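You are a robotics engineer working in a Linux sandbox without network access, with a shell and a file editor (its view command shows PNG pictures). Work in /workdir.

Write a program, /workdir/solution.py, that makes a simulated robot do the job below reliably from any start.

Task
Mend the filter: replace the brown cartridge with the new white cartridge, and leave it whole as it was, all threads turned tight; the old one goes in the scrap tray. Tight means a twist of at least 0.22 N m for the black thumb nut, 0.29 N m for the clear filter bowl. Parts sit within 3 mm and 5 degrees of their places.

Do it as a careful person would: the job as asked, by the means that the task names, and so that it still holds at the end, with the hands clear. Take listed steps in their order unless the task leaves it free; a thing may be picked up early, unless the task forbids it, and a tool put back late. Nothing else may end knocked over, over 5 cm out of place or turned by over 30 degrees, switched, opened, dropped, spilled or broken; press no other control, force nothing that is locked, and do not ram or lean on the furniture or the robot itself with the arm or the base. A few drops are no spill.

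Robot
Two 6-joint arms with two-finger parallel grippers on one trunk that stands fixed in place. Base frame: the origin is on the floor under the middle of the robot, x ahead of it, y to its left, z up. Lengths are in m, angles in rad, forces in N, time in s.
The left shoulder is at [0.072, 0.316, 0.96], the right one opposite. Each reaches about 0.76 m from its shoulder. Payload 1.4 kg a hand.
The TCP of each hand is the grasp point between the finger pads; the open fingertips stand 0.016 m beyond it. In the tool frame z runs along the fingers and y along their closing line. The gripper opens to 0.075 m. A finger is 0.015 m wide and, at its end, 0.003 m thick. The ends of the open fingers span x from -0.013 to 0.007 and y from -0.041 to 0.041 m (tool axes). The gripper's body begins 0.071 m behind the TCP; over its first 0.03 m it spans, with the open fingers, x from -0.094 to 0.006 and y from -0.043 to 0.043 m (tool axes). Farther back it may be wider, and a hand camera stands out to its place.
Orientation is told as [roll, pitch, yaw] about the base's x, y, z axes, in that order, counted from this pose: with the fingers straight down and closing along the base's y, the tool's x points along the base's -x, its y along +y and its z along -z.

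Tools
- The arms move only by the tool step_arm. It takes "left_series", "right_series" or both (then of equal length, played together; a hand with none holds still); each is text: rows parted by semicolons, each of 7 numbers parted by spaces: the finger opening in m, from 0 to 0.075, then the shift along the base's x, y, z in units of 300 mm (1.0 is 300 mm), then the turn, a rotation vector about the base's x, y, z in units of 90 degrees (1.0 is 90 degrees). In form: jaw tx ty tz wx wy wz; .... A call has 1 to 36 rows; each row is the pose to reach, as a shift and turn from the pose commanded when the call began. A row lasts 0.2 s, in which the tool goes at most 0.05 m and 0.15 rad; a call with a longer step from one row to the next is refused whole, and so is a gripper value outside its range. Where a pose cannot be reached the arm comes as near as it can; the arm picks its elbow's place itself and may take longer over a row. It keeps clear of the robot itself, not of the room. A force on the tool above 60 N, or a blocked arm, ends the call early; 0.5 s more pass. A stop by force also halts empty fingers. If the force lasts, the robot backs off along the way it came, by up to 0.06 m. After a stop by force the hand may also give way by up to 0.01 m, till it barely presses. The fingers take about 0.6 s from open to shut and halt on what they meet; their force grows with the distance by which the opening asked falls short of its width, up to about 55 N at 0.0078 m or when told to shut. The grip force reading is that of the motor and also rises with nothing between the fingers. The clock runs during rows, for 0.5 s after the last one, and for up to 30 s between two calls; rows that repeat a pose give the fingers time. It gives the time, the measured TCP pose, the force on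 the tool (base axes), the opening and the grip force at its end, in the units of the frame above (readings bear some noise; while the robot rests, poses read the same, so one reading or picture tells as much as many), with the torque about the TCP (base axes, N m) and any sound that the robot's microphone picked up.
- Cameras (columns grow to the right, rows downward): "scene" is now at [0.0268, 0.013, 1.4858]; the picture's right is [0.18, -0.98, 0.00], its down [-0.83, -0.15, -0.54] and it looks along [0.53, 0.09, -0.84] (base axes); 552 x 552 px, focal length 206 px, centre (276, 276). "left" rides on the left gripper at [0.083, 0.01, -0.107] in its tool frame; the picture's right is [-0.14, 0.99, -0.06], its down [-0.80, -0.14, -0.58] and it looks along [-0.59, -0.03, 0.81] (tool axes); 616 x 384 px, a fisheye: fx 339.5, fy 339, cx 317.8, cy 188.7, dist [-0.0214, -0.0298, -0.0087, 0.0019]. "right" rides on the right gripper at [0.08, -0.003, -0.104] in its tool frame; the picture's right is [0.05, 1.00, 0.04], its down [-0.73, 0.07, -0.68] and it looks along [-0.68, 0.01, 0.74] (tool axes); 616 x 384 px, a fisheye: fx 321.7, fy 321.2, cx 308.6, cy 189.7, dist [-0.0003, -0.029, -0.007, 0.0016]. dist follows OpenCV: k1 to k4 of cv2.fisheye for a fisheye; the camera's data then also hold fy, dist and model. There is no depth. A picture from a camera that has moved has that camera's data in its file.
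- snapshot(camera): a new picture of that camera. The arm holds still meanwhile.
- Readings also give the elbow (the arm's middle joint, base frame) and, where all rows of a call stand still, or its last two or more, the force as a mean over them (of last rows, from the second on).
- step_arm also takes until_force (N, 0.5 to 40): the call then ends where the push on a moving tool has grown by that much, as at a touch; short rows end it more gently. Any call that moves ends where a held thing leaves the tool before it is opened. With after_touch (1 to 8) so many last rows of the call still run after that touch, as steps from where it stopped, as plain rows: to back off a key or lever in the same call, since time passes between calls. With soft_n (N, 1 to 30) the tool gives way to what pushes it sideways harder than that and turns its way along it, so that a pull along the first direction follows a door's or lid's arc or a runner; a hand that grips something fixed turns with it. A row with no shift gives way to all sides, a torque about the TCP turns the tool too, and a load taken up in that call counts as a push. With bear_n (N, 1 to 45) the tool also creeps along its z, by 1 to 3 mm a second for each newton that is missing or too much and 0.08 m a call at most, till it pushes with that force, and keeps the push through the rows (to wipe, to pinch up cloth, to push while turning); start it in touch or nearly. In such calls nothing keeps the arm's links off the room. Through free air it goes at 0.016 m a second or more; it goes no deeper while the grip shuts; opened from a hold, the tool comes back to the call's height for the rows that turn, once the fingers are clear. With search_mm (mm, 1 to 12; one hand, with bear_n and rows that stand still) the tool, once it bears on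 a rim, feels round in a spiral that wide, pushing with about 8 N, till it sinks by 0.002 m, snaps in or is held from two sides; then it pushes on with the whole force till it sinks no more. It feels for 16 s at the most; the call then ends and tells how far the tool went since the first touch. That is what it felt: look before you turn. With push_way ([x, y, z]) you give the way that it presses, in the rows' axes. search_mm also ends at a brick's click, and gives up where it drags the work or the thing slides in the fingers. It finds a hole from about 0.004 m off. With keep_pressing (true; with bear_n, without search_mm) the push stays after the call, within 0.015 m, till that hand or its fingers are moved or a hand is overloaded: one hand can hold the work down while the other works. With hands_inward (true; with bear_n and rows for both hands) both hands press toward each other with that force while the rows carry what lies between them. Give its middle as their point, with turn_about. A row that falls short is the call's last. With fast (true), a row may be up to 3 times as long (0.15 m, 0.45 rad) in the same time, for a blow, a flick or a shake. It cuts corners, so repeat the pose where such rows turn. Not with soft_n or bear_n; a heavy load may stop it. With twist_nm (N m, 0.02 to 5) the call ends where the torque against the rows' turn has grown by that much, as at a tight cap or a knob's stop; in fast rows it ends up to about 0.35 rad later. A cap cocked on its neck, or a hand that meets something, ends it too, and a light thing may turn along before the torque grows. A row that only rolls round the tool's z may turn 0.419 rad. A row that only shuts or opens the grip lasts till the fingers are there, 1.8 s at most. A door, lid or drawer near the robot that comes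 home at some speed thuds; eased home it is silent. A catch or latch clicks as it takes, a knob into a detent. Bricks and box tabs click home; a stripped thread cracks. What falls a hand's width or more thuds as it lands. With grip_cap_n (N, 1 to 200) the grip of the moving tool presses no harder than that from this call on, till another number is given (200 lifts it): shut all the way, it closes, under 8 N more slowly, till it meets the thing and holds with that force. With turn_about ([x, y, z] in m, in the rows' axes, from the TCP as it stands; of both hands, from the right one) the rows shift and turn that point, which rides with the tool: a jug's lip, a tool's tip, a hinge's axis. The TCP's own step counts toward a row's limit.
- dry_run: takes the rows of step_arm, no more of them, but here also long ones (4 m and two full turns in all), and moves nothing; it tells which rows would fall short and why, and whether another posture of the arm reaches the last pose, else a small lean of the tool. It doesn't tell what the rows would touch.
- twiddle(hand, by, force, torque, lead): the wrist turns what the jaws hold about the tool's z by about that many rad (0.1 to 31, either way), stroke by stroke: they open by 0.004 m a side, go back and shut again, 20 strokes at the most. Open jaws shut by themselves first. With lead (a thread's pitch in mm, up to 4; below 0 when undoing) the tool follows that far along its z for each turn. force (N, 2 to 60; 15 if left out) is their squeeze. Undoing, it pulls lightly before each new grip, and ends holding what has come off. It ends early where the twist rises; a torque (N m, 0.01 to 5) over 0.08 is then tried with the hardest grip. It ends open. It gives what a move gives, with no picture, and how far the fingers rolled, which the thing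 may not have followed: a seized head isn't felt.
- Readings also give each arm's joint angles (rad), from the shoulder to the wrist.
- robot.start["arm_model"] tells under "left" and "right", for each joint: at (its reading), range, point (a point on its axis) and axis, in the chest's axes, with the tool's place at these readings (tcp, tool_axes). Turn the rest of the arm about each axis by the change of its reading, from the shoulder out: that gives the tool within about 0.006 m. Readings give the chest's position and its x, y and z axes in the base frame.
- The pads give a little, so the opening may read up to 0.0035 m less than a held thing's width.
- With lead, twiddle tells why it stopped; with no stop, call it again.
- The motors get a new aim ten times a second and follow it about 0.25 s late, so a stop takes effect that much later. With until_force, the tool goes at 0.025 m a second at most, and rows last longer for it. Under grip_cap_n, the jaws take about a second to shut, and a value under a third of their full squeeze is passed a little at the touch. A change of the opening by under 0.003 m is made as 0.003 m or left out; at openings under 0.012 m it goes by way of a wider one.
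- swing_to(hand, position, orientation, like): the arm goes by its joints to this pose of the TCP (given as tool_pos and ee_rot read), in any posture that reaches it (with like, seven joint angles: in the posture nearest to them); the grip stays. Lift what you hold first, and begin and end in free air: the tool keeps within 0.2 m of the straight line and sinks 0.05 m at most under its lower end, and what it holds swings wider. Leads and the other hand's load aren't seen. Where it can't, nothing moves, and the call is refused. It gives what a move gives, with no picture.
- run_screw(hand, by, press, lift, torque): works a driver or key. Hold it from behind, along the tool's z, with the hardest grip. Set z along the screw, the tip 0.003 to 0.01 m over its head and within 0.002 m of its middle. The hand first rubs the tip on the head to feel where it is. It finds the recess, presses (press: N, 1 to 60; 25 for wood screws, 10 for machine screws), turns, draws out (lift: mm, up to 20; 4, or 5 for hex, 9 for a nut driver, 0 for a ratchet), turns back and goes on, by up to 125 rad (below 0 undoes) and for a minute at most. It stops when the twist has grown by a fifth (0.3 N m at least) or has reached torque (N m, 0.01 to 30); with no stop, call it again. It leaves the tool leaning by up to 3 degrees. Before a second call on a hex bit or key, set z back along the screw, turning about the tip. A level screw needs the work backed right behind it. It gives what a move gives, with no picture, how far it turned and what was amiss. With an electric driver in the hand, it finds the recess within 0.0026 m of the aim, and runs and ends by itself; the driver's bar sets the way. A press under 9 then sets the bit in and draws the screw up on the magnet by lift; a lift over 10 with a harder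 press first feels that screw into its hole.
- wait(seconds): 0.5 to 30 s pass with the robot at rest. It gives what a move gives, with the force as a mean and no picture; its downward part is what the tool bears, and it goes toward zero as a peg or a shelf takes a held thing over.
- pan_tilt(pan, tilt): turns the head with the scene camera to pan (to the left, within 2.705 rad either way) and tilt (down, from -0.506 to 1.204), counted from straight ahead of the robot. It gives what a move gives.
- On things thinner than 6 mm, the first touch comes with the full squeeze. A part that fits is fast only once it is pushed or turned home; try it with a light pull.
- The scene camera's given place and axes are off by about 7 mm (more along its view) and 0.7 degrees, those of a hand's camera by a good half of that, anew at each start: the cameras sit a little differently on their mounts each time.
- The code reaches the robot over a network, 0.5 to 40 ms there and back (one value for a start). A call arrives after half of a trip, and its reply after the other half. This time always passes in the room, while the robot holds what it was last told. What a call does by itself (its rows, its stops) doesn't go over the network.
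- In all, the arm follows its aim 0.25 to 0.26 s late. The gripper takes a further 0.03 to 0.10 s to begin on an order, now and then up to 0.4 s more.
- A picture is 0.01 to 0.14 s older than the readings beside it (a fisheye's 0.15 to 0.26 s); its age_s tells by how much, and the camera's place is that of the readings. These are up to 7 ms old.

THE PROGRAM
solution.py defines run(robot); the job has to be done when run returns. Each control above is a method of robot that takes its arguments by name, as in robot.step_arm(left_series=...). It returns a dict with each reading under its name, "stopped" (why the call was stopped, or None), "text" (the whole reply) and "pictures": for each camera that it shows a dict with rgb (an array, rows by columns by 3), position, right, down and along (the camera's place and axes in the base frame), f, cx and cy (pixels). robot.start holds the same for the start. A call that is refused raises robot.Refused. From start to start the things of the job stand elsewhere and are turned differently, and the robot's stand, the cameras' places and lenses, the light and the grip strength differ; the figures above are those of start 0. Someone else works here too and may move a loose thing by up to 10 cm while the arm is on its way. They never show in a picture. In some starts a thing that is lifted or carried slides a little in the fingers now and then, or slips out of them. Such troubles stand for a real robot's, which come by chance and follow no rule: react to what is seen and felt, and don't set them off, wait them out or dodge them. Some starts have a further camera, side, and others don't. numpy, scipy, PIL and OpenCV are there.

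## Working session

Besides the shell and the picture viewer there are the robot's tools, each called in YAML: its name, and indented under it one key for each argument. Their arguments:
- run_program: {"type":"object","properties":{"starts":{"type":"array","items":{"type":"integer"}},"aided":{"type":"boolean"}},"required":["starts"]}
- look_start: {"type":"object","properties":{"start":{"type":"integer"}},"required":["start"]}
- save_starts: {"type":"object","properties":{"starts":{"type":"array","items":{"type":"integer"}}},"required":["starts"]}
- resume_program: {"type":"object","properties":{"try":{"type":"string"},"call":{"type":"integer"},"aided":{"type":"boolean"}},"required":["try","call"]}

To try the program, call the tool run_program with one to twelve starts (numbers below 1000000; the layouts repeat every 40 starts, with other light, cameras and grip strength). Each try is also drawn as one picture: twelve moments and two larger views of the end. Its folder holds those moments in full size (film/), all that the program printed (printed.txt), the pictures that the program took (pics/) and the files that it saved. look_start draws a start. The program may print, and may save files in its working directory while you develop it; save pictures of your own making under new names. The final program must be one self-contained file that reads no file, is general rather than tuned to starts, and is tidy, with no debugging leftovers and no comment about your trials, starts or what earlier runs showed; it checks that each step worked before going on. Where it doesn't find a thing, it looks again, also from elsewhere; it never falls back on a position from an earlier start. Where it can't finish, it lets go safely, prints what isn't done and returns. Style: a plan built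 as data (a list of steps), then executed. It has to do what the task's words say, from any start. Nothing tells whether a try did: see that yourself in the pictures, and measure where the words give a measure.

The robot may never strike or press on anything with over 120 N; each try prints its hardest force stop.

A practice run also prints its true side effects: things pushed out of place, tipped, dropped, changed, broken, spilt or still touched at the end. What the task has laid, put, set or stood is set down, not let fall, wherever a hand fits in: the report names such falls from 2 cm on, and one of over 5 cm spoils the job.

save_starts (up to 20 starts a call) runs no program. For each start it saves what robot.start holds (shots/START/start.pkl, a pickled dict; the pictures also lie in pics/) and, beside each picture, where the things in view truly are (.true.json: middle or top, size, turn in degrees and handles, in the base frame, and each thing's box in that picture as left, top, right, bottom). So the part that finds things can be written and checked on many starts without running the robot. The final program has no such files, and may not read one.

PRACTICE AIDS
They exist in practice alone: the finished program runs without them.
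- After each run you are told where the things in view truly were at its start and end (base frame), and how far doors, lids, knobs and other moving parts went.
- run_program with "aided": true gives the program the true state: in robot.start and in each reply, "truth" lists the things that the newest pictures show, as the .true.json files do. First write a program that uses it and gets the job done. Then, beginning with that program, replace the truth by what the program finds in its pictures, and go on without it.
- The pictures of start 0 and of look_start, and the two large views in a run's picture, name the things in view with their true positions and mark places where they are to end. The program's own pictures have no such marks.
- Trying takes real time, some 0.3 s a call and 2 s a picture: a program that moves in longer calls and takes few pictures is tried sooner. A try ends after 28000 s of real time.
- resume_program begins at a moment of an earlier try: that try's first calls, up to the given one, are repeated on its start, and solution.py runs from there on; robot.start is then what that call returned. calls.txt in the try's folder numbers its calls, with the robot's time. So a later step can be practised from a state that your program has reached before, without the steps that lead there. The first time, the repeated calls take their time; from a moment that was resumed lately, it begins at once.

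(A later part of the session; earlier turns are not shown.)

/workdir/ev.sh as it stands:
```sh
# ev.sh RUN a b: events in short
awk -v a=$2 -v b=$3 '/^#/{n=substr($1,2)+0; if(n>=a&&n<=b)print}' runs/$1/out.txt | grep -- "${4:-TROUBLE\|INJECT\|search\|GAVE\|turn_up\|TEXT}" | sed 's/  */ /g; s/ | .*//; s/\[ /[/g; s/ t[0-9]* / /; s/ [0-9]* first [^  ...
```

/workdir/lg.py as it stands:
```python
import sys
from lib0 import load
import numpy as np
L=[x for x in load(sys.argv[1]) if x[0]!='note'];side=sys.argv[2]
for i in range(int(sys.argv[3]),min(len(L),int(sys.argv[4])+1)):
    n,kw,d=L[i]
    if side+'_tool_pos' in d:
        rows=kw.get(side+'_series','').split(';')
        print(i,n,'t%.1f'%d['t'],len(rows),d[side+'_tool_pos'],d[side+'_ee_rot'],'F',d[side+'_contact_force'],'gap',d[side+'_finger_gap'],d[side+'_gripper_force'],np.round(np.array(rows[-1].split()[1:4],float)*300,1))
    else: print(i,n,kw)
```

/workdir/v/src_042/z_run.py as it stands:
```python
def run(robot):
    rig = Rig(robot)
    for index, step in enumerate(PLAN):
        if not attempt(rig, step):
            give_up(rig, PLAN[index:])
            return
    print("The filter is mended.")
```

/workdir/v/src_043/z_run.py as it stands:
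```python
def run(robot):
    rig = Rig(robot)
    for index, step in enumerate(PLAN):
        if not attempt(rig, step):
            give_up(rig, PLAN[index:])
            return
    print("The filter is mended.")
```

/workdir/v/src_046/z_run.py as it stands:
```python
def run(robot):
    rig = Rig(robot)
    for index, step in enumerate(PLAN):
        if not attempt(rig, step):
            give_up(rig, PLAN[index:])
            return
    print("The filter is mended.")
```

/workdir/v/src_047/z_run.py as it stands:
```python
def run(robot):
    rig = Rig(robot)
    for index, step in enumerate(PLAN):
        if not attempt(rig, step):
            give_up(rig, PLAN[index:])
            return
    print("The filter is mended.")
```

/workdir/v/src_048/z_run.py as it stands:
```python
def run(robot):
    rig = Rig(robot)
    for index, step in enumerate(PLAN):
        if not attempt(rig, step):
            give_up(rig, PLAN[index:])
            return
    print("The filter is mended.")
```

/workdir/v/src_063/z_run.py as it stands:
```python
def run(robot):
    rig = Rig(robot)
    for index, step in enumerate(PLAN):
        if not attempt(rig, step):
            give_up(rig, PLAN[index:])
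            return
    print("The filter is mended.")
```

```bash
cd /workdir && ./ev.sh 068_start163 465 505 "" 230 | grep -v "let_go_of_head ->"; python lg.py runs/068_start163 right 70 76 | cut -c1-200; python mont.py v/a.png 3 0.55 $(ls runs/068_start163/fit*.jpg | awk -F'fit0' '$2+0>=465 && $2+0<=517')
```

```text
#465 search r bowl True 0.79/163 [0.429 -0.139 -0. 0. 0. 0. ] || bowl [0.431, -0.129, 0.789] y91 t0
#494 ('the bowl is not where it should be') check<seen_grip<straddle<take<take_for_fitting<start_thread<screw_on
#501 TEXT None ['right hand out of reach, approached as far as the arm can: row 4 (row 4: the arm would meet the other arm; short by 0.003 m and 0.0 rad)']
#503 TEXT None ['right hand out of reach, approached as far as the arm can: row 1 (row 1: the arm would meet the other arm; short by 0.004 m and 0.0 rad)']
#504 ('the right arm has fallen short') send<send<play<follow<glide<release<let_go_of_head<make_room<retrieve<screw_on
70 snapshot {'camera': 'right'}
71 step_arm t749.0 13 [0.3333, -0.2075, 0.8119] [0.03, -0.028, 0.216] F [-5.5, -3.5, -0.3] gap 0.075 0.1 [ 40.2  59.7 -21.7]
72 snapshot {'camera': 'right'}
73 step_arm t751.1 7 [0.3418, -0.1991, 0.7811] [0.068, -0.068, 0.216] F [-5.0, -3.5, 16.7] gap 0.0439 0.0 [ -6.7   1.2 -55.8]
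74 step_arm t752.7 5 [0.3423, -0.1988, 0.7801] [0.068, -0.07, 0.22] F [-6.6, -5.7, 19.2] gap 0.0439 0.1 [-0.8 -2.8 -1.8]
75 step_arm t754.2 5 [0.3422, -0.1989, 0.7796] [0.068, -0.07, 0.218] F [-4.5, -5.1, 20.4] gap 0.0439 0.0 [-1.5 -0.4 -1.7]
76 wait t755.8 1 [0.342, -0.199, 0.7794] [0.068, -0.068, 0.218] F [-4.5, -4.5, 19.6] gap 0.0439 0.1 []
```

View /workdir/v/a.png

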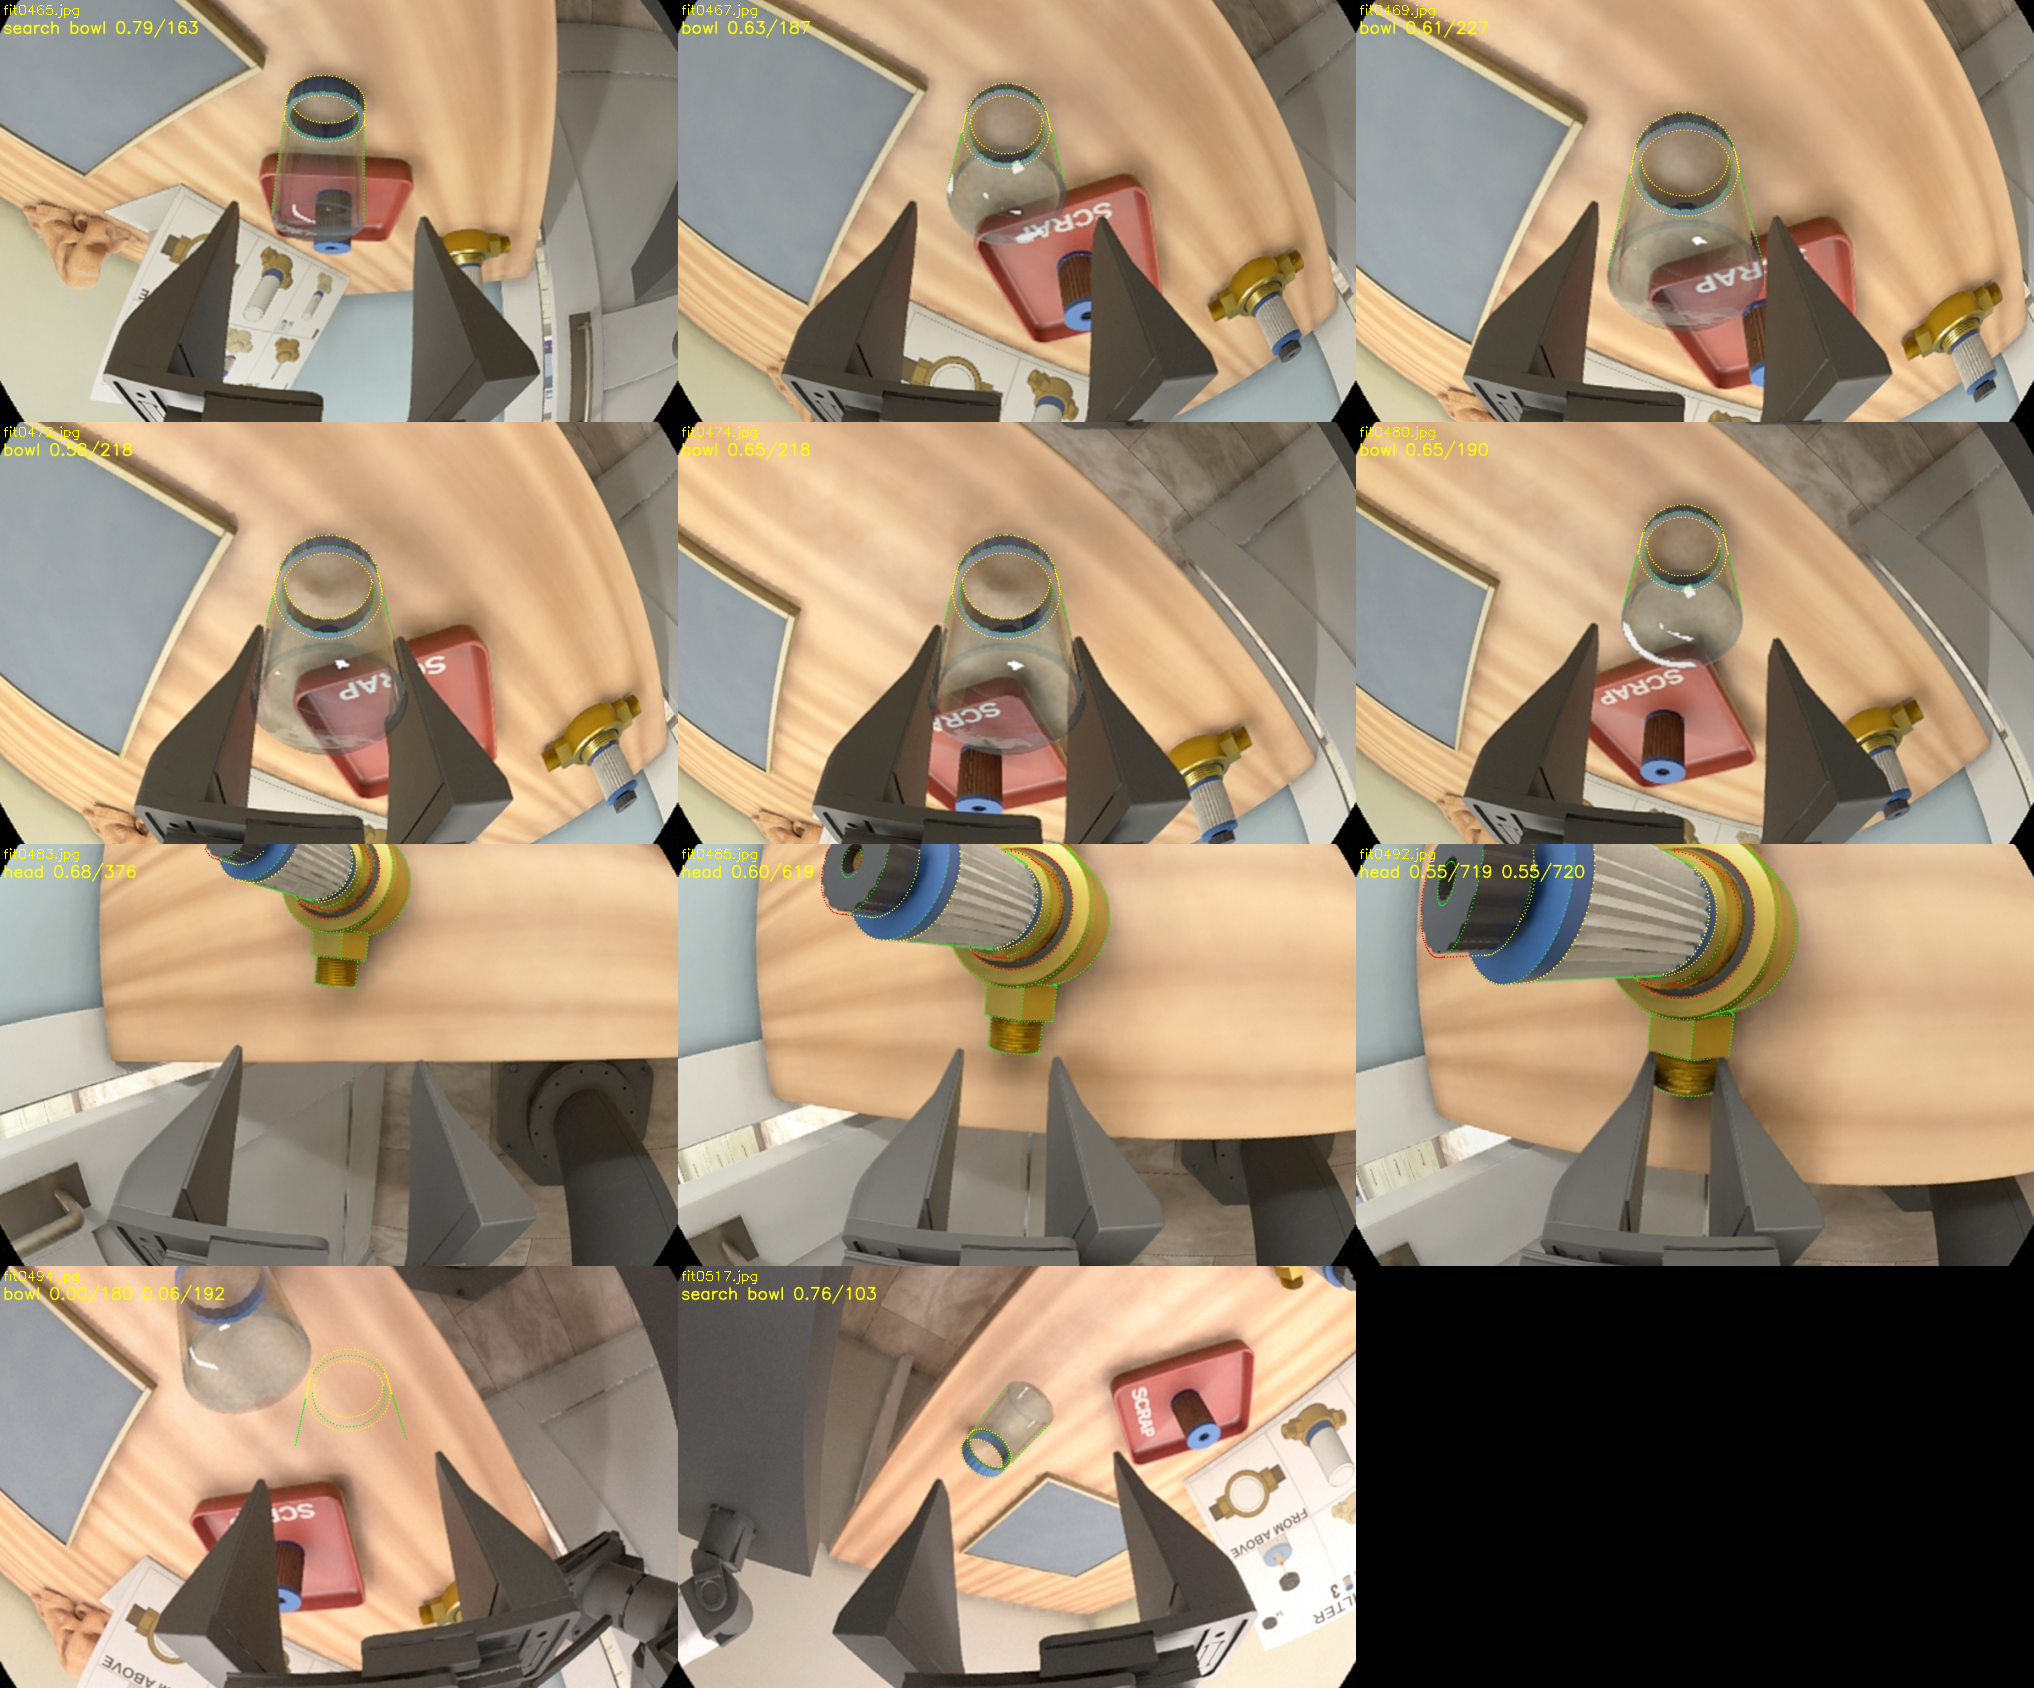

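```bash
cd /workdir && cat tr.py | head -20; python tr.py runs/068_start163 bowl 258 296 | cut -c1-150; python lg.py runs/068_start163 left 271 296 | cut -c1-120;  python lg.py runs/068_start163 right 277 296 | cut -c1-120; cat src/g_room.py
```

```text
# tr.py RUN name : when a thing moved
import sys
from lib0 import load
last=None
for i,(n,kw,d) in enumerate([x for x in load(sys.argv[1]) if x[0]!='note']):
    if len(sys.argv)>3 and not int(sys.argv[3])<=i<=int(sys.argv[4]): continue
    for t in d.get('truth') or []:
        if sys.argv[2] in t['name']:
            v=(t['centre'],t.get('tilt'))
            if last is None or max(abs(a-b) for a,b in zip(v[0],last[0]))>.003 or abs(v[1]-last[1])>3: print(i,n,v,'last seen',seen if last else '');last=v
            seen=i
258 step_arm ([0.348, -0.073, 0.789], 0) last seen 
272 step_arm ([0.339, -0.139, 0.792], 55) last seen 271
273 snapshot ([0.34, -0.127, 0.784], 69) last seen 272
274 wait ([0.341, -0.118, 0.768], 90) last seen 273
271 snapshot {'camera': 'right'}
272 step_arm t1293.5 24 [0.3447, -0.0727, 0.8649] [0.023, -0.014, 0.812] F [-7.3, 7.8, -2.1] gap 0.075 0.0 [  25.7 -370.
273 snapshot {'camera': 'left'}
274 wait t1295.6 1 [0.3447, -0.0726, 0.8649] [0.024, -0.016, 0.812] F [-7.3, 9.2, -0.7] gap 0.075 0.1 []
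275 step_arm t1296.3 1 [0.3445, -0.0728, 0.8651] [0.022, -0.014, 0.81] F [-2.8, 2.9, -1.2] gap 0.075 0.0 [ 0.5 -1.   5.2
276 step_arm t1297.0 1 [0.3446, -0.0726, 0.8652] [0.023, -0.014, 0.812] F [-2.7, 4.2, -1.7] gap 0.075 0.0 [0. 0. 0.]
277 step_arm t1299.0 7 [0.3443, -0.0725, 0.91] [0.035, -0.014, 0.81] F [-3.2, 5.0, -3.2] gap 0.075 0.0 [-0.9 -0.1 45.2]
278 step_arm t1299.8 1 [0.3443, -0.0725, 0.91] [0.035, -0.014, 0.81] F [-4.4, 4.7, -2.7] gap 0.075 0.1 []
279 step_arm t1301.1 1 [0.3443, -0.0725, 0.91] [0.035, -0.014, 0.81] F [-3.8, 4.3, -2.9] gap 0.075 0.1 []
280 step_arm t1302.5 1 [0.3443, -0.0725, 0.91] [0.035, -0.014, 0.81] F [-3.8, 6.6, -2.8] gap 0.075 0.1 []
281 swing_to t1303.2 1 [0.3443, -0.0725, 0.91] [0.035, -0.014, 0.81] F [-4.9, 4.6, -1.9] gap 0.075 0.1 []
282 step_arm t1304.0 1 [0.3443, -0.0725, 0.91] [0.035, -0.014, 0.81] F [-4.4, 5.1, -2.9] gap 0.075 0.1 []
283 swing_to t1304.7 1 [0.3443, -0.0725, 0.91] [0.035, -0.014, 0.81] F [-3.8, 6.0, -2.9] gap 0.075 0.0 []
284 wait t1306.3 1 [0.3443, -0.0725, 0.91] [0.035, -0.014, 0.81] F [-4.9, 5.2, -2.8] gap 0.075 0.0 []
285 step_arm t1307.0 1 [0.3443, -0.0723, 0.91] [0.035, -0.014, 0.81] F [-6.3, 7.5, -3.5] gap 0.075 0.0 [0.4 0.1 0.1]
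286 step_arm t1307.8 1 [0.3443, -0.0722, 0.91] [0.035, -0.014, 0.81] F [-7.7, 8.3, -1.2] gap 0.075 0.0 [0. 0. 0.]
287 step_arm t1309.8 7 [0.3469, -0.0739, 0.9561] [-0.057, -0.005, 0.813] F [9.7, -9.4, 4.2] gap 0.075 0.0 [ 1.  -0.8 55.
288 step_arm t1310.5 1 [0.3469, -0.0739, 0.9561] [-0.057, -0.005, 0.813] F [8.4, -9.9, 4.4] gap 0.075 0.1 []
289 step_arm t1311.5 1 [0.3469, -0.0739, 0.9561] [-0.057, -0.005, 0.813] F [8.6, -10.1, 4.2] gap 0.075 0.1 []
290 step_arm t1312.9 1 [0.3468, -0.0739, 0.9561] [-0.057, -0.005, 0.813] F [8.8, -9.8, 3.9] gap 0.075 0.1 []
291 swing_to t1313.6 1 [0.3468, -0.0739, 0.9561] [-0.057, -0.005, 0.813] F [9.6, -9.0, 3.3] gap 0.075 0.2 []
292 step_arm t1315.0 1 [0.3469, -0.0739, 0.9561] [-0.057, -0.005, 0.813] F [9.5, -9.8, 3.3] gap 0.075 0.0 []
293 step_arm t1319.3 19 [0.3201, 0.2987, 1.3019] [-1.778, -1.552, 1.786] F [-0.4, -2.8, 3.8] gap 0.075 0.2 [-26.7 374.4 
294 step_arm t1325.1 1 [0.3184, 0.299, 1.3037] [-3.035, -1.555, 3.037] F [-0.1, -1.1, 3.3] gap 0.075 0.2 []
295 step_arm t1329.9 21 [0.2892, 0.0112, 0.9482] [0.023, -0.267, -0.997] F [-2.6, 5.2, -2.2] gap 0.075 0.0 [ -29.  -291.
296 snapshot {'camera': 'left'}
277 step_arm t1299.0 1 [0.3766, 0.2215, 0.769] [-0.593, 0.228, 2.459] F [-0.6, -1.0, 0.2] gap 0.0243 53.8 []
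278 step_arm t1299.8 1 [0.3767, 0.2214, 0.769] [-0.593, 0.228, 2.459] F [-3.9, -7.1, 0.7] gap 0.0243 54.0 [0.1 0.4 0.9]
279 step_arm t1301.1 1 [0.377, 0.2219, 0.7694] [-0.595, 0.228, 2.459] F [0.6, 1.9, 1.5] gap 0.0363 0.0 [0. 0. 0.]
280 step_arm t1302.5 7 [0.3542, 0.2112, 0.8066] [-0.6, 0.225, 2.456] F [3.7, 9.9, -3.8] gap 0.0365 0.1 [-31.2 -15.   49.
281 swing_to t1303.2 1 [0.3545, 0.2094, 0.8048] [-0.595, 0.227, 2.454] F [-2.4, -4.8, -0.3] gap 0.0365 0.0 []
282 step_arm t1304.0 4 [0.3528, 0.2078, 0.8031] [-0.588, 0.229, 2.457] F [2.8, 11.0, -3.5] gap 0.0365 0.1 [-7.3 -4.4 14.
283 swing_to t1304.7 1 [0.3528, 0.2075, 0.8017] [-0.586, 0.229, 2.458] F [0.1, -0.3, -0.5] gap 0.0365 0.1 []
284 wait t1306.3 1 [0.3529, 0.2074, 0.8017] [-0.586, 0.229, 2.458] F [0.8, 1.1, -0.4] gap 0.0365 0.0 []
285 step_arm t1307.0 1 [0.3529, 0.2074, 0.8017] [-0.586, 0.229, 2.458] F [1.1, -0.3, 0.1] gap 0.0365 0.1 []
286 step_arm t1307.8 1 [0.3529, 0.2074, 0.8017] [-0.586, 0.229, 2.458] F [1.2, 0.3, -0.1] gap 0.0365 0.0 []
287 step_arm t1309.8 1 [0.3529, 0.2074, 0.8017] [-0.586, 0.229, 2.458] F [-0.6, 0.2, 0.0] gap 0.0365 0.0 []
288 step_arm t1310.5 1 [0.3539, 0.2067, 0.8018] [-0.587, 0.23, 2.456] F [-0.1, -0.9, 0.0] gap 0.0365 0.1 [ 1.4 -0.4  0.7
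289 step_arm t1311.5 1 [0.354, 0.2067, 0.8018] [-0.587, 0.229, 2.456] F [1.2, 2.8, 0.0] gap 0.0485 0.1 [0. 0. 0.]
290 step_arm t1312.9 7 [0.33, 0.1961, 0.8396] [-0.593, 0.224, 2.447] F [3.4, 10.6, -2.6] gap 0.0485 0.1 [-28.8 -17.1  48
291 swing_to t1313.6 1 [0.3302, 0.194, 0.8375] [-0.585, 0.227, 2.447] F [-1.1, -2.1, -1.2] gap 0.0485 0.1 []
292 step_arm t1315.0 4 [0.3294, 0.1934, 0.839] [-0.584, 0.227, 2.449] F [2.8, 9.5, -2.2] gap 0.0485 0.1 [-4.5 -5.6 12.6]
293 step_arm t1319.3 1 [0.3294, 0.1934, 0.839] [-0.584, 0.227, 2.449] F [2.8, 9.3, -2.3] gap 0.0485 0.1 []
294 step_arm t1325.1 26 [0.3161, -0.2997, 1.3102] [-2.862, -1.525, 2.862] F [-1.7, 2.9, 2.8] gap 0.0485 0.1 [  -9.2 -489
295 step_arm t1329.9 1 [0.3148, -0.2992, 1.3077] [3.056, -1.534, -3.053] F [0.5, 4.6, 3.5] gap 0.0485 0.1 []
296 snapshot {'camera': 'left'}
# --------------------------------------------------------------------------
# Keeping clear of things
# --------------------------------------------------------------------------

# Spheres (x, y, z, radius) that fill a finger, the rest of a hand, and the parts.
FINGER_SPHERES = np.array([[0.0, 0.002, 0.01, 0.007], [-0.003, 0.004, -0.01, 0.009], [-0.02, 0.004, -0.012, 0.009],
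                           *([x, 0.008, -0.032, 0.012] for x in (-0.005, -0.037)),
                           *([x, 0.012, -0.057, 0.015] for x in (-0.008, -0.035, -0.062, -0.09))])
HAND_SPHERES = np.array([*([x, y, -0.08, 0.019] for x in (-0.01, -0.044, -0.078) for y in (-0.027, 0.0, 0.027)),
                         *([-0.044, 0.0, z, 0.033] for z in (-0.115, -0.145, -0.175)),
                         [0.02, 0.0, -0.124, 0.014], [0.055, 0.0, -0.124, 0.014]])
CAMERA_SPHERE = [[0.0, 0.0, -0.013, 0.021]]
WRIST = np.array([-0.044, 0.0, -0.166])
CARTRIDGE_SPHERES = [[0, 0, 0.016, 0.022], [0, 0, 0.044, 0.023]]
PART_SPHERES = {
    "head": [*([x, y, 0.016, 0.018] for x in (-0.015, 0.015) for y in (-0.02, 0.02)),
             [0, 0, 0.08, 0.008], [0, 0, 0.106, 0.008]],
    "ports": [[side * x, 0, 0.0165, radius] for side in (1, -1) for x, radius in ((0.041, 0.018), (0.057, 0.014))],
    "old": CARTRIDGE_SPHERES,
    "new": CARTRIDGE_SPHERES,
    "nut": [[0, 0, 0.009, 0.015]],
    "bowl": [[0, 0, z, 0.032] for z in (0.022, 0.047, 0.073)],
}
ROOMY = 0.025  # a clearance that needs no thought
LIFTS = (0.0, 0.02, 0.033, 0.055, 0.09, 0.14, 0.22)
STRAIGHT_ELBOW = 0.38
PARKED = np.array([0.0, -0.7, 1.7, 0.57, 1.57, 0.0])  # high up, out of the scene camera's view of the table


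def placed_spheres(pose, spheres):
    spheres = np.reshape(spheres, (-1, 4))
    return np.c_[apply(pose, spheres[:, :3]), spheres[:, 3]]


def part_spheres(belief, name):
    return placed_spheres(belief.pose(name), PART_SPHERES[name])


def arm_spheres(arm, joints, gap, held=()):
    """Those of the hand, then two for the wrist and six each for the forearm and the upper arm."""
    _, points, axes = arm.chain.links(joints)
    tool = arm.belief.tool(arm.side, None, joints)
    fingers = [(FINGER_SPHERES + [0, gap / 2, 0, 0]) * [1, side, 1, 1] for side in (1, -1)]
    hand = np.vstack([*fingers, HAND_SPHERES, placed_spheres(arm.belief.mounts[arm.side], CAMERA_SPHERE), *held])
    wrist = apply(tool, WRIST)
    elbow = points[2] + 0.05 * np.cross(unit(points[3] - points[2]), axes[2])
    outward = unit(axes[4] * (axes[4] @ (points[4] - points[5])))
    links = [(wrist + 0.055 * outward, wrist + 0.085 * outward, 2), (points[3], elbow, 6), (points[2], points[1], 6)]
    return np.vstack([placed_spheres(tool, hand)] + [np.linspace([*a, 0.04], [*b, 0.04], n) for a, b, n in links])


def bulk(arm):
    return arm_spheres(arm, arm.joints, arm.gap)


def gap_between(spheres, others):
    return (norm(spheres[:, None, :3] - others[:, :3]) - spheres[:, 3:] - others[:, 3]).min()


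def cover(picture, spheres):
    """Mark in a picture what some spheres hide."""
    spheres = placed_spheres(inverse(picture.pose), spheres)
    around = np.vstack([EYE, -EYE, unit(np.mgrid[-1:2:2, -1:2:2, -1:2:2].reshape(3, -1).T)])
    for *centre, radius in spheres[spheres[:, 2] > 2 * spheres[:, 3]]:
        pixels = picture.pixels(centre + around * (radius + 0.03 * centre[2]))
        cv2.fillConvexPoly(picture.covered, cv2.convexHull(pixels.astype(np.int32)), 1)


class Obstacles:
    """All that one arm, with what it holds, has to keep clear of."""

    def __init__(self, rig, arm, ignore=()):
        belief, other = rig.belief, rig.other(arm)
        self.arm, self.bench, self.table = arm, rig.bench, belief.table
        self.bodies = [] if other in ignore else [bulk(other)]
        self.held = []
        for name in (name for name in SHAPES if name not in ignore):
            if name in belief.borne_by(arm.side):
                self.held.append(placed_spheres(inverse(arm.pose), part_spheres(belief, name)))
            else:
                self.bodies.append(part_spheres(belief, name))

    def clearances(self, joints, gap):
        """The arm's distance from each obstacle."""
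        spheres, upper_arm = np.split(arm_spheres(self.arm, joints, gap, self.held), [-6])
        x, y, z, radius = spheres.T
        height = z - self.table
        blocks = [(-1, height),
                  (look_up(self.bench.from_tray, spheres) - 0.01, height - TRAY_RIM),
                  (look_up(self.bench.from_mat, spheres), height - MAT_TOP),
                  (look_up(self.bench.from_leaflet, spheres) + 0.25 * height - 0.01, height - LEAFLET_HEIGHT),
                  (look_up(self.bench.from_walls, spheres), -1),
                  (np.maximum(x - PLATE[0], np.abs(y) - PLATE[1]) - 0.024, z - PLATE[2] - 0.023)]
        return np.array([(np.maximum(beside, above) - radius).min() for beside, above in blocks]
                        + [gap_between(spheres, body) for body in self.bodies] + [gap_between(spheres[:-8], upper_arm)])

    def strain(self, poses, gap):
        """How near some tool poses come to the joints' limits and to obstacles; 1 and more is too near."""
        worst, joints = 0.0, None
        for pose in poses:
            joints = self.arm.solve(pose, joints)
            if joints is None:
                return np.inf
            spare = np.r_[joints - self.arm.chain.low, self.arm.chain.high - joints, joints[2] - STRAIGHT_ELBOW]
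            nearness = np.r_[1.2 - spare / 0.25, 1 - self.clearances(joints, gap)[1:] / ROOMY,
                             [0.9 - norm(joints - posture) for posture in self.arm.shunned]]
            worst = max(worst, norm(np.maximum(nearness, 0)) + 0.02 * joints[5] ** 2)
        return worst

    def route(self, goal):
        """Joint readings from where the arm is to a goal, lifted over or led around what stands between."""
        arm, stride = self.arm, 0.07 if self.held else 0.12
        needed = np.minimum(ROOMY, np.minimum(*(self.clearances(end, arm.spread) for end in (arm.joints, goal))))
        least, best = np.inf, None
        for ways, bearable in ((self.detours(goal), 0.01), (self.roundabouts(goal), ROOMY - 0.005)):
            for corners in ways:
                path = [joints for a, b in zip(corners, corners[1:])
                        for joints in np.linspace(a, b, int(np.ceil(np.abs(b - a).max() / stride)) + 1)[1:]] or [goal]
                lack = max((needed - self.clearances(joints, arm.spread)).max() for joints in path)
                if lack < least:
                    least, best = lack, path
                if least < 0.003:
                    break
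            if least < bearable:
                return best
        raise Trouble(f"the {arm.side} arm finds no free way")

    def detours(self, goal):
        """The corners of ever higher ways, on which the arm's base turns all along, only last or only first."""
        ends = self.arm.joints, goal
        for lift in LIFTS:
            floor = min(self.arm.chain.forward(end)[2, 3] for end in ends) + lift
            first, last = (self.raised(end, floor) for end in ends)
            for by_way_of in (first, np.r_[first[0], last[1:]], np.r_[last[0], first[1:]]):
                yield [ends[0], first, by_way_of, last, goal]

    def roundabouts(self, goal):
        """The corners of ways on which the hand rolls only at some posture off the straight way."""
        chain, ends, chance = self.arm.chain, (self.arm.joints, goal), np.random.default_rng(len(self.arm.shunned))
        for spread in np.linspace(0.1, 0.5, 200):
            first, last = (self.raised(end, chain.forward(end)[2, 3] + chance.choice(LIFTS)) for end in ends)
            aside = (first + last) / 2 + chance.normal(0, spread, 6) * [1, 1, 1, 1, 0.3, 0]
            if aside[2] > STRAIGHT_ELBOW and np.all((aside > chain.low + 0.1) & (aside < chain.high - 0.1)):
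                yield [ends[0], first, np.r_[aside[:5], first[5]], np.r_[aside[:5], last[5]], last, goal]

    def raised(self, joints, height):
        """The posture lifted to a height, with the tool tipped outward as far as it has to be."""
        pose, _, axes = self.arm.chain.links(joints)
        for pitch in np.arange(0, 1.2, 0.15) if height > pose[2, 3] else ():
            higher = self.arm.chain.solve(frame(turn(-pitch * axes[1]) @ pose[:3, :3], [*pose[:2, 3], height]), joints)
            if higher is not None and higher[2] > STRAIGHT_ELBOW:
                return higher
        return joints


def travel(rig, arm, pose):
    """Take a tool to a pose by a way that is clear, and come to rest."""
    arm.learn(rig.follow(arm, Obstacles(rig, arm).route(arm.stretch_to(pose)), rest=3))


def is_parked(arm):
    return np.abs(arm.joints - PARKED).max() < 0.1


def park(rig, arm):
    if not is_parked(arm):
        rig.follow(arm, Obstacles(rig, arm).route(PARKED))
```

```bash
cd /workdir && cp -r src v/src_069 && python build.py src/z_run.py; python lint2.py; python lint.py | grep -v unused; awk 'length>120' solution.py | wc -l; wc -l solution.py; cp solution.py v/final_069.py; grep -n "open(\|pickle\|truth" solution.py
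```

```text
attrs never read set()
defs unused ['__init__', '__init__', '__init__', '__init__', '__init__', '__init__', '__init__', '__init__', '__init__']
globals unused []
long []
once: []
0
2586 solution.py
```

run_program:
  starts: [165,167,168,169,170,171,172,173,174,175,176,177]

```text
start 165: the program ran to its end; ended at 1070 s after 484 calls; force stops 0; side effects: none; picture: runs/069_start165/film.png
truly, at the start (base frame, m): brass filter head middle [0.483, 0.111, 0.803], turned -86.0 degrees; white cartridge middle [0.277, -0.363, 0.783], turned 13.0 degrees; black thumb nut middle [0.483, 0.111, 0.86], turned -113.0 degrees; clear filter bowl middle [0.483, 0.111, 0.831], turned 150.0 degrees; brown cartridge middle [0.483, 0.111, 0.82], turned -86.0 degrees; scrap tray top [0.439, -0.124, 0.749], turned 127.0 degrees; scrap tray middle [0.439, -0.124, 0.757], turned 127.0 degrees; filter parts tray middle [0.309, -0.375, 0.751], turned -131.0 degrees; filter leaflet middle [0.713, -0.202, 0.88], turned -129.0 degrees
truly, at the end (base frame, m): brass filter head middle [0.482, 0.109, 0.803], turned -86.0 degrees; white cartridge middle [0.482, 0.11, 0.82], turned 67.0 degrees; black thumb nut middle [0.482, 0.109, 0.858], turned -115.0 degrees; clear filter bowl middle [0.482, 0.109, 0.83], turned 94.0 degrees; brown cartridge middle [0.44, -0.125, 0.779], turned -52.0 degrees; scrap tray top [0.439, -0.124, 0.749], turned 127.0 degrees; short yellow arm middle [0.353, -0.683, 1.472], turned -129.0 degrees; right sock tree tray middle [0.461, -0.701, 1.44], turned -129.0 degrees
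The thumb nut is tightened with 0.52 N m.
The bowl is tightened with 0.86 N m.
The filter is mended.

start 167: the program ran to its end; ended at 1184 s after 545 calls; force stops 0; side effects: none; picture: runs/069_start167/film.png
truly, at the start (base frame, m): brass filter head middle [0.401, -0.007, 0.798], turned -117.0 degrees; white cartridge middle [0.125, -0.516, 0.779], turned -82.0 degrees; black thumb nut middle [0.401, -0.007, 0.853], turned -17.0 degrees; clear filter bowl middle [0.401, -0.007, 0.825], turned 67.0 degrees; brown cartridge middle [0.401, -0.007, 0.815], turned -117.0 degrees; scrap tray top [0.311, -0.16, 0.745], turned -98.0 degrees; scrap tray middle [0.311, -0.16, 0.754], turned -98.0 degrees; filter parts tray middle [0.236, -0.496, 0.748], turned -122.0 degrees; filter leaflet middle [0.627, -0.265, 0.877], turned -120.0 degrees
truly, at the end (base frame, m): brass filter head middle [0.398, -0.006, 0.798], turned -117.0 degrees; white cartridge middle [0.399, -0.006, 0.815], turned -79.0 degrees; black thumb nut middle [0.398, -0.006, 0.851], turned 35.0 degrees; clear filter bowl middle [0.398, -0.006, 0.824], turned -47.0 degrees; brown cartridge middle [0.307, -0.162, 0.774], turned -87.0 degrees; scrap tray top [0.311, -0.16, 0.745], turned -98.0 degrees; grey spacer middle [0.411, -0.663, 1.45], turned -123.0 degrees
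The thumb nut is tightened with 0.56 N m.
Trying to screw the bowl on tight: the bowl is not where it should be
Trying to screw the bowl on tight: something lies where the bowl is to stand
The bowl is tightened with 0.71 N m.
The filter is mended.

start 168: the program ran to its end; ended at 957 s after 407 calls; force stops 0; side effects: none; picture: runs/069_start168/film.png
truly, at the start (base frame, m): brass filter head middle [0.419, 0.324, 0.797], turned -134.0 degrees; white cartridge middle [0.483, -0.195, 0.778], turned -128.0 degrees; black thumb nut middle [0.419, 0.324, 0.851], turned -13.0 degrees; clear filter bowl middle [0.419, 0.324, 0.824], turned -11.0 degrees; brown cartridge middle [0.419, 0.324, 0.814], turned -134.0 degrees; scrap tray top [0.459, 0.086, 0.744], turned -78.0 degrees; scrap tray middle [0.459, 0.086, 0.752], turned -78.0 degrees; hall door middle [-0.149, 0.676, 1.005], turned to 0.0 degrees (shut 0.0, open 100.0); filter parts tray middle [0.567, -0.149, 0.747], turned -85.0 degrees
truly, at the end (base frame, m): brass filter head middle [0.422, 0.324, 0.797], turned -134.0 degrees; white cartridge middle [0.421, 0.324, 0.814], turned -6.0 degrees; black thumb nut middle [0.422, 0.324, 0.85], turned -44.0 degrees; clear filter bowl middle [0.422, 0.324, 0.823], turned -53.0 degrees; brown cartridge middle [0.458, 0.086, 0.773], turned 161.0 degrees; scrap tray top [0.459, 0.086, 0.744], turned -78.0 degrees
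truly, parts that move: hall door turns from 0 (shut) to 100 (open) degrees: 0 at the start, 0 to 0 on the way, 0 at the end
The thumb nut is tightened with 0.54 N m.
The bowl is tightened with 0.68 N m.
The filter is mended.

start 169: the program ran to its end; ended at 1102 s after 454 calls; force stops 0; side effects: none; picture: runs/069_start169/film.png
truly, at the start (base frame, m): brass filter head middle [0.519, 0.259, 0.791], turned -62.0 degrees; white cartridge middle [0.401, -0.342, 0.772], turned 128.0 degrees; black thumb nut middle [0.519, 0.259, 0.845], turned -62.0 degrees; clear filter bowl middle [0.519, 0.259, 0.818], turned 34.0 degrees; brown cartridge middle [0.519, 0.259, 0.808], turned -62.0 degrees; scrap tray top [0.423, 0.044, 0.737], turned -121.0 degrees; scrap tray middle [0.423, 0.044, 0.746], turned -121.0 degrees; filter parts tray middle [0.504, -0.24, 0.74], turned -81.0 degrees
truly, at the end (base frame, m): brass filter head middle [0.518, 0.259, 0.791], turned -61.0 degrees; white cartridge middle [0.518, 0.26, 0.808], turned 22.0 degrees; black thumb nut middle [0.518, 0.259, 0.845], turned -42.0 degrees; clear filter bowl middle [0.518, 0.259, 0.817], turned -42.0 degrees; brown cartridge middle [0.416, 0.042, 0.767], turned -45.0 degrees; scrap tray top [0.423, 0.044, 0.737], turned -121.0 degrees
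Trying to screw the thumb nut on tight: the thumb nut has not caught its thread
Trying to screw the thumb nut on tight: the thumb nut has not caught its thread
The thumb nut is tightened with 0.60 N m.
The bowl is tightened with 0.79 N m.
The filter is mended.

start 170: the program ran to its end; ended at 943 s after 384 calls; force stops 0; side effects: none; picture: runs/069_start170/film.png
truly, at the start (base frame, m): brass filter head middle [0.432, 0.209, 0.8], turned -61.0 degrees; white cartridge middle [0.561, -0.319, 0.782], turned 19.0 degrees; black thumb nut middle [0.432, 0.209, 0.852], turned -36.0 degrees; clear filter bowl middle [0.432, 0.209, 0.825], turned 57.0 degrees; brown cartridge middle [0.432, 0.209, 0.816], turned -61.0 degrees; scrap tray top [0.457, 0.006, 0.75], turned -118.0 degrees; scrap tray middle [0.457, 0.006, 0.759], turned -118.0 degrees
truly, at the end (base frame, m): brass filter head middle [0.433, 0.209, 0.8], turned -61.0 degrees; white cartridge middle [0.433, 0.21, 0.816], turned 50.0 degrees; black thumb nut middle [0.433, 0.209, 0.85], turned 20.0 degrees; clear filter bowl middle [0.433, 0.209, 0.824], turned 103.0 degrees; brown cartridge middle [0.457, 0.003, 0.777], turned 19.0 degrees; scrap tray top [0.457, 0.006, 0.75], turned -118.0 degrees
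The thumb nut is tightened with 0.54 N m.
The bowl is tightened with 0.80 N m.
The filter is mended.

start 171: the program ran to its end; ended at 891 s after 377 calls; force stops 0; side effects: none; picture: runs/069_start171/film.png
truly, at the start (base frame, m): brass filter head middle [0.355, 0.267, 0.792], turned -144.0 degrees; white cartridge middle [0.392, -0.268, 0.774], turned -1.0 degrees; black thumb nut middle [0.355, 0.267, 0.845], turned 179.0 degrees; clear filter bowl middle [0.355, 0.267, 0.817], turned -144.0 degrees; brown cartridge middle [0.355, 0.267, 0.808], turned -144.0 degrees; scrap tray top [0.386, 0.037, 0.741], turned -99.0 degrees; scrap tray middle [0.386, 0.037, 0.75], turned -99.0 degrees; filter parts tray middle [0.495, -0.245, 0.744], turned -114.0 degrees; filter leaflet middle [0.664, 0.153, 0.875], turned -96.0 degrees
truly, at the end (base frame, m): brass filter head middle [0.355, 0.268, 0.792], turned -143.0 degrees; white cartridge middle [0.355, 0.268, 0.808], turned 121.0 degrees; black thumb nut middle [0.355, 0.268, 0.844], turned -111.0 degrees; clear filter bowl middle [0.355, 0.268, 0.817], turned -74.0 degrees; brown cartridge middle [0.386, 0.035, 0.769], turned 132.0 degrees; scrap tray top [0.386, 0.037, 0.741], turned -99.0 degrees; grey spacer middle [0.666, -0.363, 1.446], turned -100.0 degrees; short yellow arm middle [0.641, -0.499, 1.462], turned -100.0 degrees
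The thumb nut is tightened with 0.54 N m.
The bowl is tightened with 0.76 N m.
The filter is mended.

start 172: the program ran to its end; ended at 748 s after 360 calls; force stops 0; side effects: none; picture: runs/069_start172/film.png
truly, at the start (base frame, m): brass filter head middle [0.486, 0.33, 0.803], turned -111.0 degrees; white cartridge middle [0.551, -0.162, 0.784], turned -98.0 degrees; black thumb nut middle [0.486, 0.33, 0.854], turned -8.0 degrees; clear filter bowl middle [0.486, 0.33, 0.827], turned -111.0 degrees; brown cartridge middle [0.486, 0.33, 0.819], turned -111.0 degrees; scrap tray top [0.493, 0.13, 0.752], turned -96.0 degrees; filter parts tray middle [0.644, -0.124, 0.755], turned -92.0 degrees; hall door middle [-0.162, 0.681, 1.013], turned to 0.0 degrees (shut 0.0, open 100.0)
truly, at the end (base frame, m): brass filter head middle [0.443, 0.3, 0.803], turned 157.0 degrees; white cartridge middle [0.443, 0.3, 0.819], turned -88.0 degrees; black thumb nut middle [0.447, 0.417, 0.755], turned 167.0 degrees; clear filter bowl middle [0.53, 0.335, 0.796], turned 147.0 degrees; brown cartridge middle [0.492, 0.128, 0.78], turned -159.0 degrees; scrap tray top [0.493, 0.13, 0.752], turned -96.0 degrees
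truly, parts that move: hall door turns from 0 (shut) to 100 (open) degrees: 0 at the start, 0 to 0 on the way, 0 at the end
Trying to stand the filter where both hands reach it: something is in the left hand's way
Trying to stand the filter where both hands reach it: the filter has come down beside its place
Trying to put the white cartridge on the rod: the white cartridge has moved
Trying to put the white cartridge on the rod: the white cartridge has slid down through the fingers
Trying to hold the head again: the right hand cannot reach [0.373 0.317 0.771]
Trying to hold the head again: the right hand cannot reach [0.376 0.317 0.771]
Trying to hold the head again: the right hand cannot reach [0.376 0.317 0.772]
Trying to hold the head again: the right hand cannot reach [0.376 0.317 0.772]
Trying to hold the head again: the right hand cannot reach [0.377 0.317 0.772]
Trying to hold the head again: the right hand cannot reach [0.377 0.317 0.772]
Not done: hold the head again; screw the thumb nut on tight; screw the bowl on tight; let go of the mended filter; stand the filter back in its place

start 173: the program ran to its end; ended at 915 s after 394 calls; force stops 0; side effects: none; picture: runs/069_start173/film.png
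truly, at the start (base frame, m): brass filter head middle [0.365, 0.255, 0.791], turned -91.0 degrees; white cartridge middle [0.456, -0.282, 0.771], turned 114.0 degrees; black thumb nut middle [0.365, 0.255, 0.847], turned 73.0 degrees; clear filter bowl middle [0.365, 0.255, 0.818], turned 75.0 degrees; brown cartridge middle [0.365, 0.255, 0.808], turned -91.0 degrees; scrap tray top [0.409, 0.07, 0.736], turned -88.0 degrees; scrap tray middle [0.409, 0.07, 0.743], turned -88.0 degrees; filter leaflet middle [0.646, 0.198, 0.862], turned -86.0 degrees; filter parts tray middle [0.543, -0.202, 0.739], turned -107.0 degrees
truly, at the end (base frame, m): brass filter head middle [0.368, 0.255, 0.791], turned -92.0 degrees; white cartridge middle [0.369, 0.255, 0.808], turned 85.0 degrees; black thumb nut middle [0.368, 0.255, 0.845], turned 140.0 degrees; clear filter bowl middle [0.368, 0.255, 0.817], turned -106.0 degrees; brown cartridge middle [0.41, 0.066, 0.766], turned -53.0 degrees; scrap tray top [0.409, 0.07, 0.736], turned -88.0 degrees; grey spacer middle [0.735, 0.353, 1.439], turned -87.0 degrees
Trying to screw the thumb nut on tight: the thumb nut has not caught its thread
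The thumb nut is tightened with 0.54 N m.
The bowl is tightened with 0.78 N m.
The filter is mended.

start 174: the program ran to its end; ended at 959 s after 381 calls; force stops 0; side effects: none; picture: runs/069_start174/film.png
truly, at the start (base frame, m): brass filter head middle [0.515, 0.188, 0.79], turned -96.0 degrees; white cartridge middle [0.531, -0.343, 0.772], turned -25.0 degrees; black thumb nut middle [0.515, 0.188, 0.841], turned -96.0 degrees; clear filter bowl middle [0.515, 0.188, 0.817], turned 171.0 degrees; brown cartridge middle [0.515, 0.188, 0.806], turned -96.0 degrees; scrap tray top [0.524, 0.008, 0.739], turned -92.0 degrees; scrap tray middle [0.524, 0.008, 0.748], turned -92.0 degrees; hall door middle [-0.113, 0.63, 1.0], turned to -0.0 degrees (shut 0.0, open 100.0)
truly, at the end (base frame, m): brass filter head middle [0.516, 0.19, 0.79], turned -95.0 degrees; white cartridge middle [0.517, 0.191, 0.806], turned -101.0 degrees; black thumb nut middle [0.516, 0.19, 0.841], turned 73.0 degrees; clear filter bowl middle [0.516, 0.19, 0.815], turned 71.0 degrees; brown cartridge middle [0.521, 0.01, 0.767], turned -41.0 degrees; scrap tray top [0.524, 0.008, 0.739], turned -92.0 degrees
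truly, parts that move: hall door turns from 0 (shut) to 100 (open) degrees: -0 at the start, -0 to -0 on the way, -0 at the end
Trying to put the white cartridge on the rod: the white cartridge is not where it should be
The thumb nut is tightened with 0.53 N m.
The bowl is tightened with 0.76 N m.
The filter is mended.

start 175: the program ran to its end; ended at 939 s after 414 calls; force stops 0; side effects: none; picture: runs/069_start175/film.png
truly, at the start (base frame, m): brass filter head middle [0.423, 0.315, 0.798], turned -74.0 degrees; white cartridge middle [0.613, -0.159, 0.779], turned -149.0 degrees; black thumb nut middle [0.423, 0.315, 0.85], turned -29.0 degrees; clear filter bowl middle [0.423, 0.315, 0.822], turned -74.0 degrees; brown cartridge middle [0.423, 0.315, 0.814], turned -74.0 degrees; scrap tray top [0.566, 0.138, 0.746], turned 25.0 degrees; scrap tray middle [0.566, 0.138, 0.754], turned 25.0 degrees
truly, at the end (base frame, m): brass filter head middle [0.425, 0.316, 0.798], turned -73.0 degrees; white cartridge middle [0.425, 0.316, 0.814], turned -164.0 degrees; black thumb nut middle [0.425, 0.316, 0.849], turned -21.0 degrees; clear filter bowl middle [0.425, 0.316, 0.822], turned -42.0 degrees; brown cartridge middle [0.566, 0.14, 0.774], turned -63.0 degrees; scrap tray top [0.566, 0.138, 0.746], turned 25.0 degrees
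Trying to stand the filter where both hands reach it: the filter has slid down through the fingers
The thumb nut is tightened with 0.53 N m.
The bowl is tightened with 0.69 N m.
The filter is mended.

start 176: the program ran to its end; ended at 858 s after 370 calls; force stops 0; side effects: none; picture: runs/069_start176/film.png
truly, at the start (base frame, m): brass filter head middle [0.439, 0.227, 0.8], turned -78.0 degrees; white cartridge middle [0.499, -0.213, 0.78], turned 161.0 degrees; black thumb nut middle [0.439, 0.227, 0.854], turned 1.0 degrees; clear filter bowl middle [0.439, 0.227, 0.827], turned 61.0 degrees; brown cartridge middle [0.439, 0.227, 0.816], turned -78.0 degrees; scrap tray top [0.497, 0.072, 0.745], turned -73.0 degrees; scrap tray middle [0.497, 0.072, 0.754], turned -73.0 degrees; filter leaflet middle [0.654, 0.265, 0.873], turned -76.0 degrees; filter parts tray middle [0.579, -0.174, 0.748], turned -87.0 degrees
truly, at the end (base frame, m): brass filter head middle [0.44, 0.227, 0.8], turned -78.0 degrees; white cartridge middle [0.441, 0.227, 0.816], turned 80.0 degrees; black thumb nut middle [0.44, 0.227, 0.854], turned 109.0 degrees; clear filter bowl middle [0.44, 0.227, 0.826], turned 2.0 degrees; brown cartridge middle [0.498, 0.067, 0.775], turned -28.0 degrees; scrap tray top [0.497, 0.072, 0.745], turned -73.0 degrees; grey spacer middle [0.678, 0.414, 1.449], turned -77.0 degrees
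Trying to unscrew the bowl and set it aside: the bowl is not where it should be
The thumb nut is tightened with 0.54 N m.
The bowl is tightened with 0.86 N m.
The filter is mended.

start 177: the program ran to its end; ended at 859 s after 372 calls; force stops 0; side effects: none; picture: runs/069_start177/film.png
truly, at the start (base frame, m): brass filter head middle [0.451, 0.34, 0.801], turned -93.0 degrees; white cartridge middle [0.549, -0.186, 0.782], turned 165.0 degrees; black thumb nut middle [0.451, 0.34, 0.856], turned -125.0 degrees; clear filter bowl middle [0.451, 0.34, 0.828], turned 66.0 degrees; brown cartridge middle [0.451, 0.34, 0.818], turned -93.0 degrees; scrap tray top [0.414, 0.138, 0.747], turned -88.0 degrees; filter parts tray middle [0.593, -0.091, 0.75], turned -86.0 degrees; scrap tray middle [0.414, 0.138, 0.755], turned -88.0 degrees
truly, at the end (base frame, m): brass filter head middle [0.454, 0.339, 0.801], turned -93.0 degrees; white cartridge middle [0.453, 0.34, 0.818], turned 65.0 degrees; black thumb nut middle [0.454, 0.339, 0.855], turned -30.0 degrees; clear filter bowl middle [0.454, 0.339, 0.827], turned 44.0 degrees; brown cartridge middle [0.417, 0.133, 0.776], turned -10.0 degrees; scrap tray top [0.414, 0.138, 0.747], turned -88.0 degrees
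The thumb nut is tightened with 0.55 N m.
The bowl is tightened with 0.88 N m.
The filter is mended.
```

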